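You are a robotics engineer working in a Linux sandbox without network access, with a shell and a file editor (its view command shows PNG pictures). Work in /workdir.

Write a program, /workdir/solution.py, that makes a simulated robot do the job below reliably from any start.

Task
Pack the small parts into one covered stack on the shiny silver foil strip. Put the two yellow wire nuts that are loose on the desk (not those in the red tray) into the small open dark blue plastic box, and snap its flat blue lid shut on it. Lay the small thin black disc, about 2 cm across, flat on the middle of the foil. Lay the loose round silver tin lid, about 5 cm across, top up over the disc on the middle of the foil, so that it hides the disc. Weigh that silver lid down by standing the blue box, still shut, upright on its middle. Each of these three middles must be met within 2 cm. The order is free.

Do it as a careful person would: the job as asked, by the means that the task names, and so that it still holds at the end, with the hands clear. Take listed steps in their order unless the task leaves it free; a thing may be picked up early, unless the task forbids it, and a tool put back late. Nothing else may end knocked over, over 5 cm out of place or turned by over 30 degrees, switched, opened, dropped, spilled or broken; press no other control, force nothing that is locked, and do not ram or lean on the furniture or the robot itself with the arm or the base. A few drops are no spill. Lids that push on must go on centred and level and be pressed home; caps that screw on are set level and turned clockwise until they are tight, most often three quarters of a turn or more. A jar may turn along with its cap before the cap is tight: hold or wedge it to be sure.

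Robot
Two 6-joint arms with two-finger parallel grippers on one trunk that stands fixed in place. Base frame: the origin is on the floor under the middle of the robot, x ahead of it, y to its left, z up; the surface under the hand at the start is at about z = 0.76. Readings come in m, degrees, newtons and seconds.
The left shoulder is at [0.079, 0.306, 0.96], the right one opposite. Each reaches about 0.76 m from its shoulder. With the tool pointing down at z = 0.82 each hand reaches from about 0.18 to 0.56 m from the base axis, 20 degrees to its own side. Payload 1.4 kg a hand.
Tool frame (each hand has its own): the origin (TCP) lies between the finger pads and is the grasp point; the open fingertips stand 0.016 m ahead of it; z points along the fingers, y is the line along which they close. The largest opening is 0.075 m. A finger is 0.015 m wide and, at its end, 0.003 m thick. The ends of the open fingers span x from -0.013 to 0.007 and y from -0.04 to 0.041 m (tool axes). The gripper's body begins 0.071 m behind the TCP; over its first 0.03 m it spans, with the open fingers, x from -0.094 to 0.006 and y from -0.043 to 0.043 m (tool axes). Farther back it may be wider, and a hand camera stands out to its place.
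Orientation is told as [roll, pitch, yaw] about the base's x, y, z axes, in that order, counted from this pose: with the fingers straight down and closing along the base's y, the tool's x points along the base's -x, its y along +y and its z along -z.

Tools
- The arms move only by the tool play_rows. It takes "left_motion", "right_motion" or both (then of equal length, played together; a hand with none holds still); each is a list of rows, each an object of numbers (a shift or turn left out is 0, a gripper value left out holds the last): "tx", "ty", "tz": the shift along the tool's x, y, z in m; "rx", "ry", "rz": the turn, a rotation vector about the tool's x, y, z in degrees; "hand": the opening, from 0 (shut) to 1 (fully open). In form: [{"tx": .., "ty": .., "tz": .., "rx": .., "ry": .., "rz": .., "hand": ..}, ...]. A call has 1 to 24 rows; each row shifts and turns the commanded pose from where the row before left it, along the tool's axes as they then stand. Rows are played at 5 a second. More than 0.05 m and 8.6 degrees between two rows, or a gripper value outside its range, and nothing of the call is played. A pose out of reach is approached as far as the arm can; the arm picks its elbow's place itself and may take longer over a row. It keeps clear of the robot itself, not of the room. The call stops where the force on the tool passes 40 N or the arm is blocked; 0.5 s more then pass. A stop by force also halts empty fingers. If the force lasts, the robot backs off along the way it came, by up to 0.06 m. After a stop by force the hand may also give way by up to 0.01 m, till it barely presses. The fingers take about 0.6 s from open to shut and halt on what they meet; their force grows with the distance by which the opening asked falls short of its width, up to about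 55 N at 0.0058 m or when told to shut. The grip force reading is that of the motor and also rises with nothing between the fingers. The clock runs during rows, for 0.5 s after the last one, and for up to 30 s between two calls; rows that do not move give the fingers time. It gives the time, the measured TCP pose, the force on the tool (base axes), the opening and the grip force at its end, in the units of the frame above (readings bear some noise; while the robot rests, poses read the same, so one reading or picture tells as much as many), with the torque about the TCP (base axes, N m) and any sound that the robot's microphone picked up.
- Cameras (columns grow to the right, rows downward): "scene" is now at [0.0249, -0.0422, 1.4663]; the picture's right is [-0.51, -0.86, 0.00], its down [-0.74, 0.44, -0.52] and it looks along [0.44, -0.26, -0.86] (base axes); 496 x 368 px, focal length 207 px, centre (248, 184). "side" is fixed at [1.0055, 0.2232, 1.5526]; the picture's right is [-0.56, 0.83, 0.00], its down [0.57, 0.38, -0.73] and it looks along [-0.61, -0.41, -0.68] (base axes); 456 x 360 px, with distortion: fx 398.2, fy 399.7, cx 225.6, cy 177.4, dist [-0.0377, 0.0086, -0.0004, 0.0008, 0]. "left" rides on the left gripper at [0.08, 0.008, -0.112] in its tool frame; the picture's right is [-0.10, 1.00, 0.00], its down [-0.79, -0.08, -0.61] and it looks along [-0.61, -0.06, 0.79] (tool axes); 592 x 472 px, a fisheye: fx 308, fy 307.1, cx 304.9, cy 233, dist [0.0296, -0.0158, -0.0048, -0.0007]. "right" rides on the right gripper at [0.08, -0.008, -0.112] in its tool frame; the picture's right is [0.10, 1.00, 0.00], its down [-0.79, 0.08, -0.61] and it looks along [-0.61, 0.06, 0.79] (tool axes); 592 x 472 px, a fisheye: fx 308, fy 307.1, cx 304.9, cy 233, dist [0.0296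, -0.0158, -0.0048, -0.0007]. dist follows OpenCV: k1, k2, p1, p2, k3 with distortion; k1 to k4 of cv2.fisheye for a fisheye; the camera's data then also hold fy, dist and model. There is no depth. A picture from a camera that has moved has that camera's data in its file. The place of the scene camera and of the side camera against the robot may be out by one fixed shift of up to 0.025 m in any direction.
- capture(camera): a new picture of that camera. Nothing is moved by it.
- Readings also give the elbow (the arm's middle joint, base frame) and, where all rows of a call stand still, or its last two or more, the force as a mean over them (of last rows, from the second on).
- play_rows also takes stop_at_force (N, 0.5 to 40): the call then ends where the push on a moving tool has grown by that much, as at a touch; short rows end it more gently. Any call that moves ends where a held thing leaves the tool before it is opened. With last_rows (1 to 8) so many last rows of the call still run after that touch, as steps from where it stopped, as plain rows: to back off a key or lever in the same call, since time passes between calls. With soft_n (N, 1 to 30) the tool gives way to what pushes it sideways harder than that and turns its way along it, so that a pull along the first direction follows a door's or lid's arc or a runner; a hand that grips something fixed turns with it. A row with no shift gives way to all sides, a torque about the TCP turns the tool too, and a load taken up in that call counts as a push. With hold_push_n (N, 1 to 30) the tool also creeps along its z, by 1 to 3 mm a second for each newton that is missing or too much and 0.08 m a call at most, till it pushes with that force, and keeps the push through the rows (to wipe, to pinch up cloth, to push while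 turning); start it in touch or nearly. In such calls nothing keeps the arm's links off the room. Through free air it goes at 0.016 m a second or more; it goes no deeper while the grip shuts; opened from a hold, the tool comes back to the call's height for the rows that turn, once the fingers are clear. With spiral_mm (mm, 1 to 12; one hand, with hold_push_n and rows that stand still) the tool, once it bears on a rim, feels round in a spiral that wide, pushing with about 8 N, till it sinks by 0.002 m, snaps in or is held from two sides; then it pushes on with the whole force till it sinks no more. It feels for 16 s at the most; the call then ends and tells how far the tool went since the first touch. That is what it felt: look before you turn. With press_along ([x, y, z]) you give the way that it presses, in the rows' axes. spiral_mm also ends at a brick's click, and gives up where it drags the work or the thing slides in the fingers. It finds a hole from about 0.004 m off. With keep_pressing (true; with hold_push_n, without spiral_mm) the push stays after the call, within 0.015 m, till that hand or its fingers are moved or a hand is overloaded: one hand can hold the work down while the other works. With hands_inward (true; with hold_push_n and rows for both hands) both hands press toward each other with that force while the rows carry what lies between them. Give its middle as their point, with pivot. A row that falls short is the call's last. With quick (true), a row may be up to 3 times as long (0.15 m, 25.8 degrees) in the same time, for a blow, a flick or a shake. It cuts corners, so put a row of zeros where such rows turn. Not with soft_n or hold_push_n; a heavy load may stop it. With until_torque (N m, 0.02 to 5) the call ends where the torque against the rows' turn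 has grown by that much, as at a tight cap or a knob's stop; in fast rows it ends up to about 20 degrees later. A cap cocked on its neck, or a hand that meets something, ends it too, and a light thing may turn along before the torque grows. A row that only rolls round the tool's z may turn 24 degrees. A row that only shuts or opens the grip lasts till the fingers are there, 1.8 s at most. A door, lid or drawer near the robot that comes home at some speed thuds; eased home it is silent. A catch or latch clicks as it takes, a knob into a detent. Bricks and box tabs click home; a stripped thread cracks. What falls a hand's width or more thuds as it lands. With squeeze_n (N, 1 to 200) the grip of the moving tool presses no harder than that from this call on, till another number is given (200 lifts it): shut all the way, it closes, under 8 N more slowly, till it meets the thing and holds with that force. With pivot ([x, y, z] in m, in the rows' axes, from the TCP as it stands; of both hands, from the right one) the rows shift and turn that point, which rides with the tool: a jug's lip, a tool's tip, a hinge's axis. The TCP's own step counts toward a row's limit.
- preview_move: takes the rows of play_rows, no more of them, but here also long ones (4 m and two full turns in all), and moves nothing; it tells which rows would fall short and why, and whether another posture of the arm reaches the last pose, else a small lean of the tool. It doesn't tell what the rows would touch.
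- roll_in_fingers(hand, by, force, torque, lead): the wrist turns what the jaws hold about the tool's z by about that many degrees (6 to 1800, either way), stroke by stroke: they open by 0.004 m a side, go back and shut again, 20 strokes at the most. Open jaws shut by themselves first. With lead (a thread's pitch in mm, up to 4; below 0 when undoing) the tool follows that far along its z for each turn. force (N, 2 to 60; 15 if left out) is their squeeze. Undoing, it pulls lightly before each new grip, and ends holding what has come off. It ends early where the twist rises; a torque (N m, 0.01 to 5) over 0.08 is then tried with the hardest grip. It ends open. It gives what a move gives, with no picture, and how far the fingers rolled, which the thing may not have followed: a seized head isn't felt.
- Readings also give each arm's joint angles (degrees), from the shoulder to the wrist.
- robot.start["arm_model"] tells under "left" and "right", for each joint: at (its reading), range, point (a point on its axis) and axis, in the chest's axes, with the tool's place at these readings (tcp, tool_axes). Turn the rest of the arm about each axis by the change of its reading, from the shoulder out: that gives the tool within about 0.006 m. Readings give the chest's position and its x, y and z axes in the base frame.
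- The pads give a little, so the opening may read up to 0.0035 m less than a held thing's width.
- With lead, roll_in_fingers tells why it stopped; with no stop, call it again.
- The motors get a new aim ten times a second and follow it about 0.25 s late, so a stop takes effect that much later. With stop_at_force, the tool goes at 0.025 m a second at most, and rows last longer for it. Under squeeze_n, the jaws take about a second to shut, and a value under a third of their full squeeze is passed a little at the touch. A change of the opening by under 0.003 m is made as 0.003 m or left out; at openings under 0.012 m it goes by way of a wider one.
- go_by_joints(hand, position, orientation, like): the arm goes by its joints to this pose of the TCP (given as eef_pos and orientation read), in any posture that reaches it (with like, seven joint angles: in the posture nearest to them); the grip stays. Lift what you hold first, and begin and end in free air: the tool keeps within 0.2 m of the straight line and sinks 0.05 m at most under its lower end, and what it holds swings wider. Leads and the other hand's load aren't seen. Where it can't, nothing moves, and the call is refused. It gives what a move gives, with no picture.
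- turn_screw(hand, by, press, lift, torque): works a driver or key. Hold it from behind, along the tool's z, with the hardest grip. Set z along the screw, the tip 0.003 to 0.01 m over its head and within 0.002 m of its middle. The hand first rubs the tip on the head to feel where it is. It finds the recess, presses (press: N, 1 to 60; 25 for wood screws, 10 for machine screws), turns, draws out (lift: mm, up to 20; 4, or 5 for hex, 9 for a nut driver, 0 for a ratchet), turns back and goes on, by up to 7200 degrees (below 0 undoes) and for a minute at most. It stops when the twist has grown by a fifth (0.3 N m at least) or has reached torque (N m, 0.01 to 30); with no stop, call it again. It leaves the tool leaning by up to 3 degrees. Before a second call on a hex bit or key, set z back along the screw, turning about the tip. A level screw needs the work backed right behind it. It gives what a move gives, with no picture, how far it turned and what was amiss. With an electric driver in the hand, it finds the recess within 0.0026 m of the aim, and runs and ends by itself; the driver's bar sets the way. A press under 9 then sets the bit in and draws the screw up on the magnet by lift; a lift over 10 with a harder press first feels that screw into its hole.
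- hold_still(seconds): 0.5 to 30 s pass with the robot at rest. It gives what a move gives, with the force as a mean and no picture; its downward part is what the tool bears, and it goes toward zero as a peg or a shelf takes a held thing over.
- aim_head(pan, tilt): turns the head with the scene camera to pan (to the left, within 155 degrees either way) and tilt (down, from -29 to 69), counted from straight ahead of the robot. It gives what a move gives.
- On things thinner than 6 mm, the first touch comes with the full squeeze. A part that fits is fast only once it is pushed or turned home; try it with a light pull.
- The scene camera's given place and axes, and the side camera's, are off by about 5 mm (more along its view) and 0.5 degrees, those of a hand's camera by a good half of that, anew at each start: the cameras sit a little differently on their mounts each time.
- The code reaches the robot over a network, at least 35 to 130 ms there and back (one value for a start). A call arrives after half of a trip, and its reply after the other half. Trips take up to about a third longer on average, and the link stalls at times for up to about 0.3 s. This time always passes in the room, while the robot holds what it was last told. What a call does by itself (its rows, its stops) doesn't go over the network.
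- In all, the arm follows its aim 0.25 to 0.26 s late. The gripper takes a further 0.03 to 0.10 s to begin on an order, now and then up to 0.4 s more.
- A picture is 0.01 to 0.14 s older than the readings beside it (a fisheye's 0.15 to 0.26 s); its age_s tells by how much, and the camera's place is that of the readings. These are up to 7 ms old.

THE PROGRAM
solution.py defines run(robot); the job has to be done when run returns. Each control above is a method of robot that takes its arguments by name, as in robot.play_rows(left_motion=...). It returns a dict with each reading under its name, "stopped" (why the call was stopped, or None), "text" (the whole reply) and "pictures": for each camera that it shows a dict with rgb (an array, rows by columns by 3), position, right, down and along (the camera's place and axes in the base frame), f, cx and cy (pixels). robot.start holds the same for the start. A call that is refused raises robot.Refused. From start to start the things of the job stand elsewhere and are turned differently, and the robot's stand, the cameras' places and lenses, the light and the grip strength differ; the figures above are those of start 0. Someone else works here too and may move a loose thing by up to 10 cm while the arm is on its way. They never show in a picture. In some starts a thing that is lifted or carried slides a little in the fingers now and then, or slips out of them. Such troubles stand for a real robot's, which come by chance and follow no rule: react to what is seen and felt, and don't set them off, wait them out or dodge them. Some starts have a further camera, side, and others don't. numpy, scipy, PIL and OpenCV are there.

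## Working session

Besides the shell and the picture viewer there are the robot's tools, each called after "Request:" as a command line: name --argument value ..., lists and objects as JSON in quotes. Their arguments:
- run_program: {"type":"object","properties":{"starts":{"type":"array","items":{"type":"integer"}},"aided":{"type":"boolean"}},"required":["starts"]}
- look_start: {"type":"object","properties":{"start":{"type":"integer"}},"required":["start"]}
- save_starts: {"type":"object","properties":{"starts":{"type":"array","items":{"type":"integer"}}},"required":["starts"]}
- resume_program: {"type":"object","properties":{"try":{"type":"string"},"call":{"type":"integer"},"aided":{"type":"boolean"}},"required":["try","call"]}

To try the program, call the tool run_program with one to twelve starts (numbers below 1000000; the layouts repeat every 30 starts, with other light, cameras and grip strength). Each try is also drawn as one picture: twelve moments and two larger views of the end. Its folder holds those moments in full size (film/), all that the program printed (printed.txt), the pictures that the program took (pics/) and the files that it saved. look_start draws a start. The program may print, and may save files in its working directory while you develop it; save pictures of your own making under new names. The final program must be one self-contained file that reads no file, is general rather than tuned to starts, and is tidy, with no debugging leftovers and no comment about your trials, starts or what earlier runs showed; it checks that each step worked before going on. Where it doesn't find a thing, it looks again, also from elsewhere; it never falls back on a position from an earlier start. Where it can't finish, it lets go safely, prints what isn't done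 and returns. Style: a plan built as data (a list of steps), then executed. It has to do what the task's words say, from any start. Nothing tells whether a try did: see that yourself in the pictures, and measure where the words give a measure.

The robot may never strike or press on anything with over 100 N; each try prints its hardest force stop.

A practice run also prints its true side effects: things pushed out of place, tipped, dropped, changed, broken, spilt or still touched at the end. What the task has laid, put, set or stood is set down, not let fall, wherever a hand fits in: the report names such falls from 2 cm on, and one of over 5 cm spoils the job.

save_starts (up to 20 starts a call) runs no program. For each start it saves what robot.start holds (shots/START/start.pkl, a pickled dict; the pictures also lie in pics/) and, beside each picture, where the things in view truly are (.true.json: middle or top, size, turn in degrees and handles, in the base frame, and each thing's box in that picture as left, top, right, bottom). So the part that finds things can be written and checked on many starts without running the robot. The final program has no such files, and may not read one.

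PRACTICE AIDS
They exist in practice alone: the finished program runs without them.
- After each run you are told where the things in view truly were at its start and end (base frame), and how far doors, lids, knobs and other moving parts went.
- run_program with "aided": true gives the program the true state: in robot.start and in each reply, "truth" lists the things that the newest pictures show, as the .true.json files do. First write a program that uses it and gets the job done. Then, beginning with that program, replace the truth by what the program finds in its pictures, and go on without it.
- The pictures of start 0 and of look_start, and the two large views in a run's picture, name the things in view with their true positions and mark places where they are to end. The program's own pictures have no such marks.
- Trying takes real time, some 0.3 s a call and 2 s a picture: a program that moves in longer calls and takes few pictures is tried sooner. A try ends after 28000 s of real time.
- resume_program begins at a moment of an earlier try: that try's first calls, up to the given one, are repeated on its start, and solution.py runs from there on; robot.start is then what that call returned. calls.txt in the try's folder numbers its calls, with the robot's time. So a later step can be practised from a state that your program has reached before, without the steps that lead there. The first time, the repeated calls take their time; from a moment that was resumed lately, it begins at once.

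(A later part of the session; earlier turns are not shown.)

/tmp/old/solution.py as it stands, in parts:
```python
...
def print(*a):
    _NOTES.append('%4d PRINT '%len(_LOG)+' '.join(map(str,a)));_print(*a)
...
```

View /tmp/ends.png

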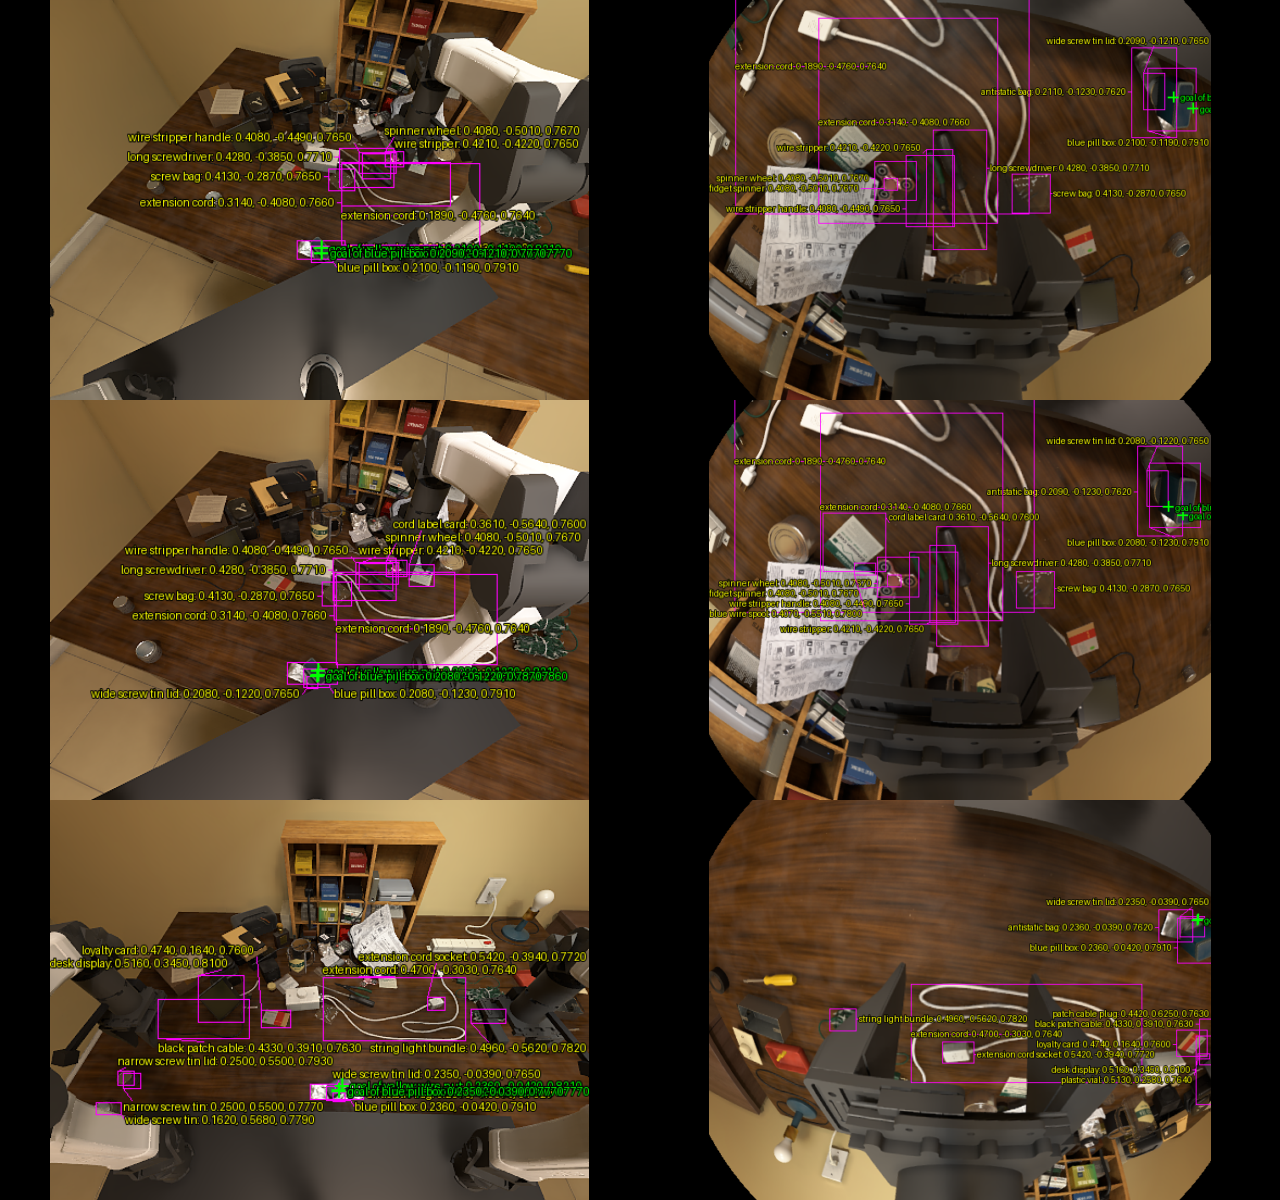

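```bash
cd /workdir && sed -n 1620,1660p solution.py; sed -n 1740,1833p solution.py; for s in 85 86 87 88 89 90 91 92; do echo "$s: $(cat runs/041_start$s/printed.txt)"; cmp solution.py runs/041_start$s/solution.py; done; grep -n -E "open\(|truth|pickle|imread|imwrite|\.save\(" solution.py; python3 - <<'E'
import math
R={83:None,
85:((.237,-.139),(.233,-.137),(.235,-.138),(.235,-.137)),
86:((.235,-.139),(.236,-.137),(.234,-.139),(.234,-.138)),
87:((.235,-.189),(.233,-.187),(.234,-.186),(.234,-.185)),
88:((.237,-.139),(.239,-.133),(.234,-.138),(.235,-.138)),
89:((.211,-.123),(.209,-.121),(.209,-.121),(.210,-.119)),
90:((.209,-.123),(.211,-.123),(.208,-.122),(.208,-.123)),
91:((.236,-.039),(.235,-.040),(.235,-.039),(.236,-.042)),
92:((.236,-.140),(.232,-.145),(.234,-.139),(.236,-.143))}
for s,v in R.items():
    if v:
        f,d,t,b=v
        print(s,*(f'{1000*math.dist(p,q):.1f}' for p,q in ((d,f),(t,f),(b,t))))
E
```

```text
class SnapOn(OnTop):
    """Press a lid onto its box until it snaps."""

    def stances(self, hold):
        askew = yaw_of(tool_pose([0, 0, 0, 0, hold.level_lean()]) @ hold.pose)
        yaws = wrap(yaw_of(self.base.pose) - askew, np.pi) + np.array([-np.pi, 0, np.pi])
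        return releases(hold, self.target(), yaws)

    def place(self, worker, hold):
        arm, box = hold.arm, self.base
        release = self.approach(worker, hold)
        self.seat(arm, release.aim)
        if not self.press(arm):
            raise Setback(f"the {hold.thing.name} did not snap shut")
        box.shape, box.shapes, hold.thing.cover = SHUT_BOX, (SHUT_BOX,), box
        worker.let_go(release.opening)
        worker.withdraw(arm)
        worker.look_at(arm, box, release.aim)

    def seat(self, arm, aim):
        """Lay the lid on the rim, again and again until it lies true."""
        for _ in range(6):
            arm.move(raised(aim, 0.005), raised(aim, 0.004), pace=0.012)
            arm.move(raised(aim, 0.001), aim)
            if np.linalg.norm(arm.miss()[:2]) < 0.0008:
                break
            aim = raised(aim, max(0, -arm.miss()[2] - 0.002))      # a lid that has slid meets the rim early

    def press(self, arm):
        snapped = False
        for force in (8, 16, 24):
            arm.push_down(force)
            snapped = "snap" in str(arm.reply.get("heard"))
            if snapped:
                break
        arm.push_down(1)
        return snapped

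    def done(self, thing):
        return thing.cover is self.base

    "tin lid": (TIN_LID,),
    "black disc": (DISC,),
    "first wire nut": (NUT, FALLEN_NUT),
    "second wire nut": (NUT, FALLEN_NUT),
    "foil": (FOIL,),
}

PLAN = [                                       # thing, way of placing it, where, what must be in place first
    ("first wire nut", Inside, "blue box", []),
    ("second wire nut", Inside, "blue box", []),
    ("blue lid", SnapOn, "blue box", []),
    ("black disc", OnTop, "foil", []),
    ("tin lid", Over, "black disc", ["black disc"]),
    ("blue box", OnTop, "tin lid", ["blue lid", "tin lid"]),
]
ATTEMPTS = 10                                  # at each step
SEARCHES = 2                                   # for a thing, before it is given up
MIDDLE = np.array([0.33, 0.0])                 # both hands reach here


@dataclass(eq=False)
class Step:
    thing: Thing
    placing: OnTop
    needs: list
    attempts: int = 0

    def done(self):
        return self.placing.done(self.thing)

    def due(self):
        return not self.done() and self.attempts < ATTEMPTS and all(step.done() for step in self.needs)


def find_missing(worker, step):
    """Seek whatever is not where it was: the step's own things, and the others once."""
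    needed = (step.placing.base, step.thing)
    for thing in worker.scene.missing():
        if not thing.known and thing.searches < (SEARCHES if thing in needed else 1):
            if thing is step.thing:
                step.placing.locate(worker, thing)
            else:
                worker.locate(thing)
    for thing in needed:
        if not thing.known:
            if thing.searches >= SEARCHES:
                step.attempts = ATTEMPTS
            raise Setback(f"the {thing.name} was not found")


def attempt(worker, step, later):
    """Do the step, or what has to come before it: clear the way, or bring its thing within reach."""
    scene, thing, base = worker.scene, step.thing, step.placing.base
    find_missing(worker, step)
    if step.done():
        return
    if scene.hold and (scene.hold.thing is not thing or scene.hold.placings > 2):
        worker.put_away()
    blocking = [other for other in scene.exposed(thing, base) if other in later and other.top > base.top
                and (other in scene.pile(base) or other in scene.pile(thing) and other.top > thing.top)]
    if blocking and not scene.hold:
        moved = max(blocking, key=lambda other: other.top)
        worker.carry(moved, OnDesk(worker.free_spot(moved, MIDDLE)))
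    elif not worker.carry(thing, step.placing):
        worker.carry(thing, OnDesk(worker.free_spot(thing, MIDDLE)))


def succeeds(worker, action, *arguments):
    """Run the action from a safe state, and tell whether it came to its end."""
    try:
        worker.recover()
        action(worker, *arguments)
    except Exception as setback:               # whatever it is, no load may be left in the hand
        print("Setback:", setback)
        return False
    return True


def run(robot):
    things = {name: Thing(name, shapes) for name, shapes in THINGS.items()}
    worker = Worker(robot, list(things.values()))
    steps = []
    for name, way, base, needs in PLAN:
        steps.append(Step(things[name], way(worker.scene, things[base]), [s for s in steps if s.thing.name in needs]))
    if succeeds(worker, Worker.begin):
        while step := next((step for step in steps if step.due()), None):
            step.attempts += 1
            succeeds(worker, attempt, step, [other.thing for other in steps[steps.index(step) + 1:]])
    for unload in (Worker.put_away, Worker.put_away, Worker.put_straight_down, Worker.put_straight_down):
        if succeeds(worker, Worker.stand_down, unload):
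            break
    for step in steps:
        if not step.done():
            print(f"Not done: the {step.thing.name} is not in its place")
85: 
86: 
87: 
88: 
89: 
90: Setback: the second wire nut is not where it was
91: 
92: 
85 4.5 2.2 1.0
86 2.2 1.0 1.0
87 2.8 3.2 1.0
88 6.3 3.2 1.0
89 2.8 2.8 2.2
90 2.0 1.4 1.0
91 1.4 1.0 3.2
92 6.4 2.2 4.5
```

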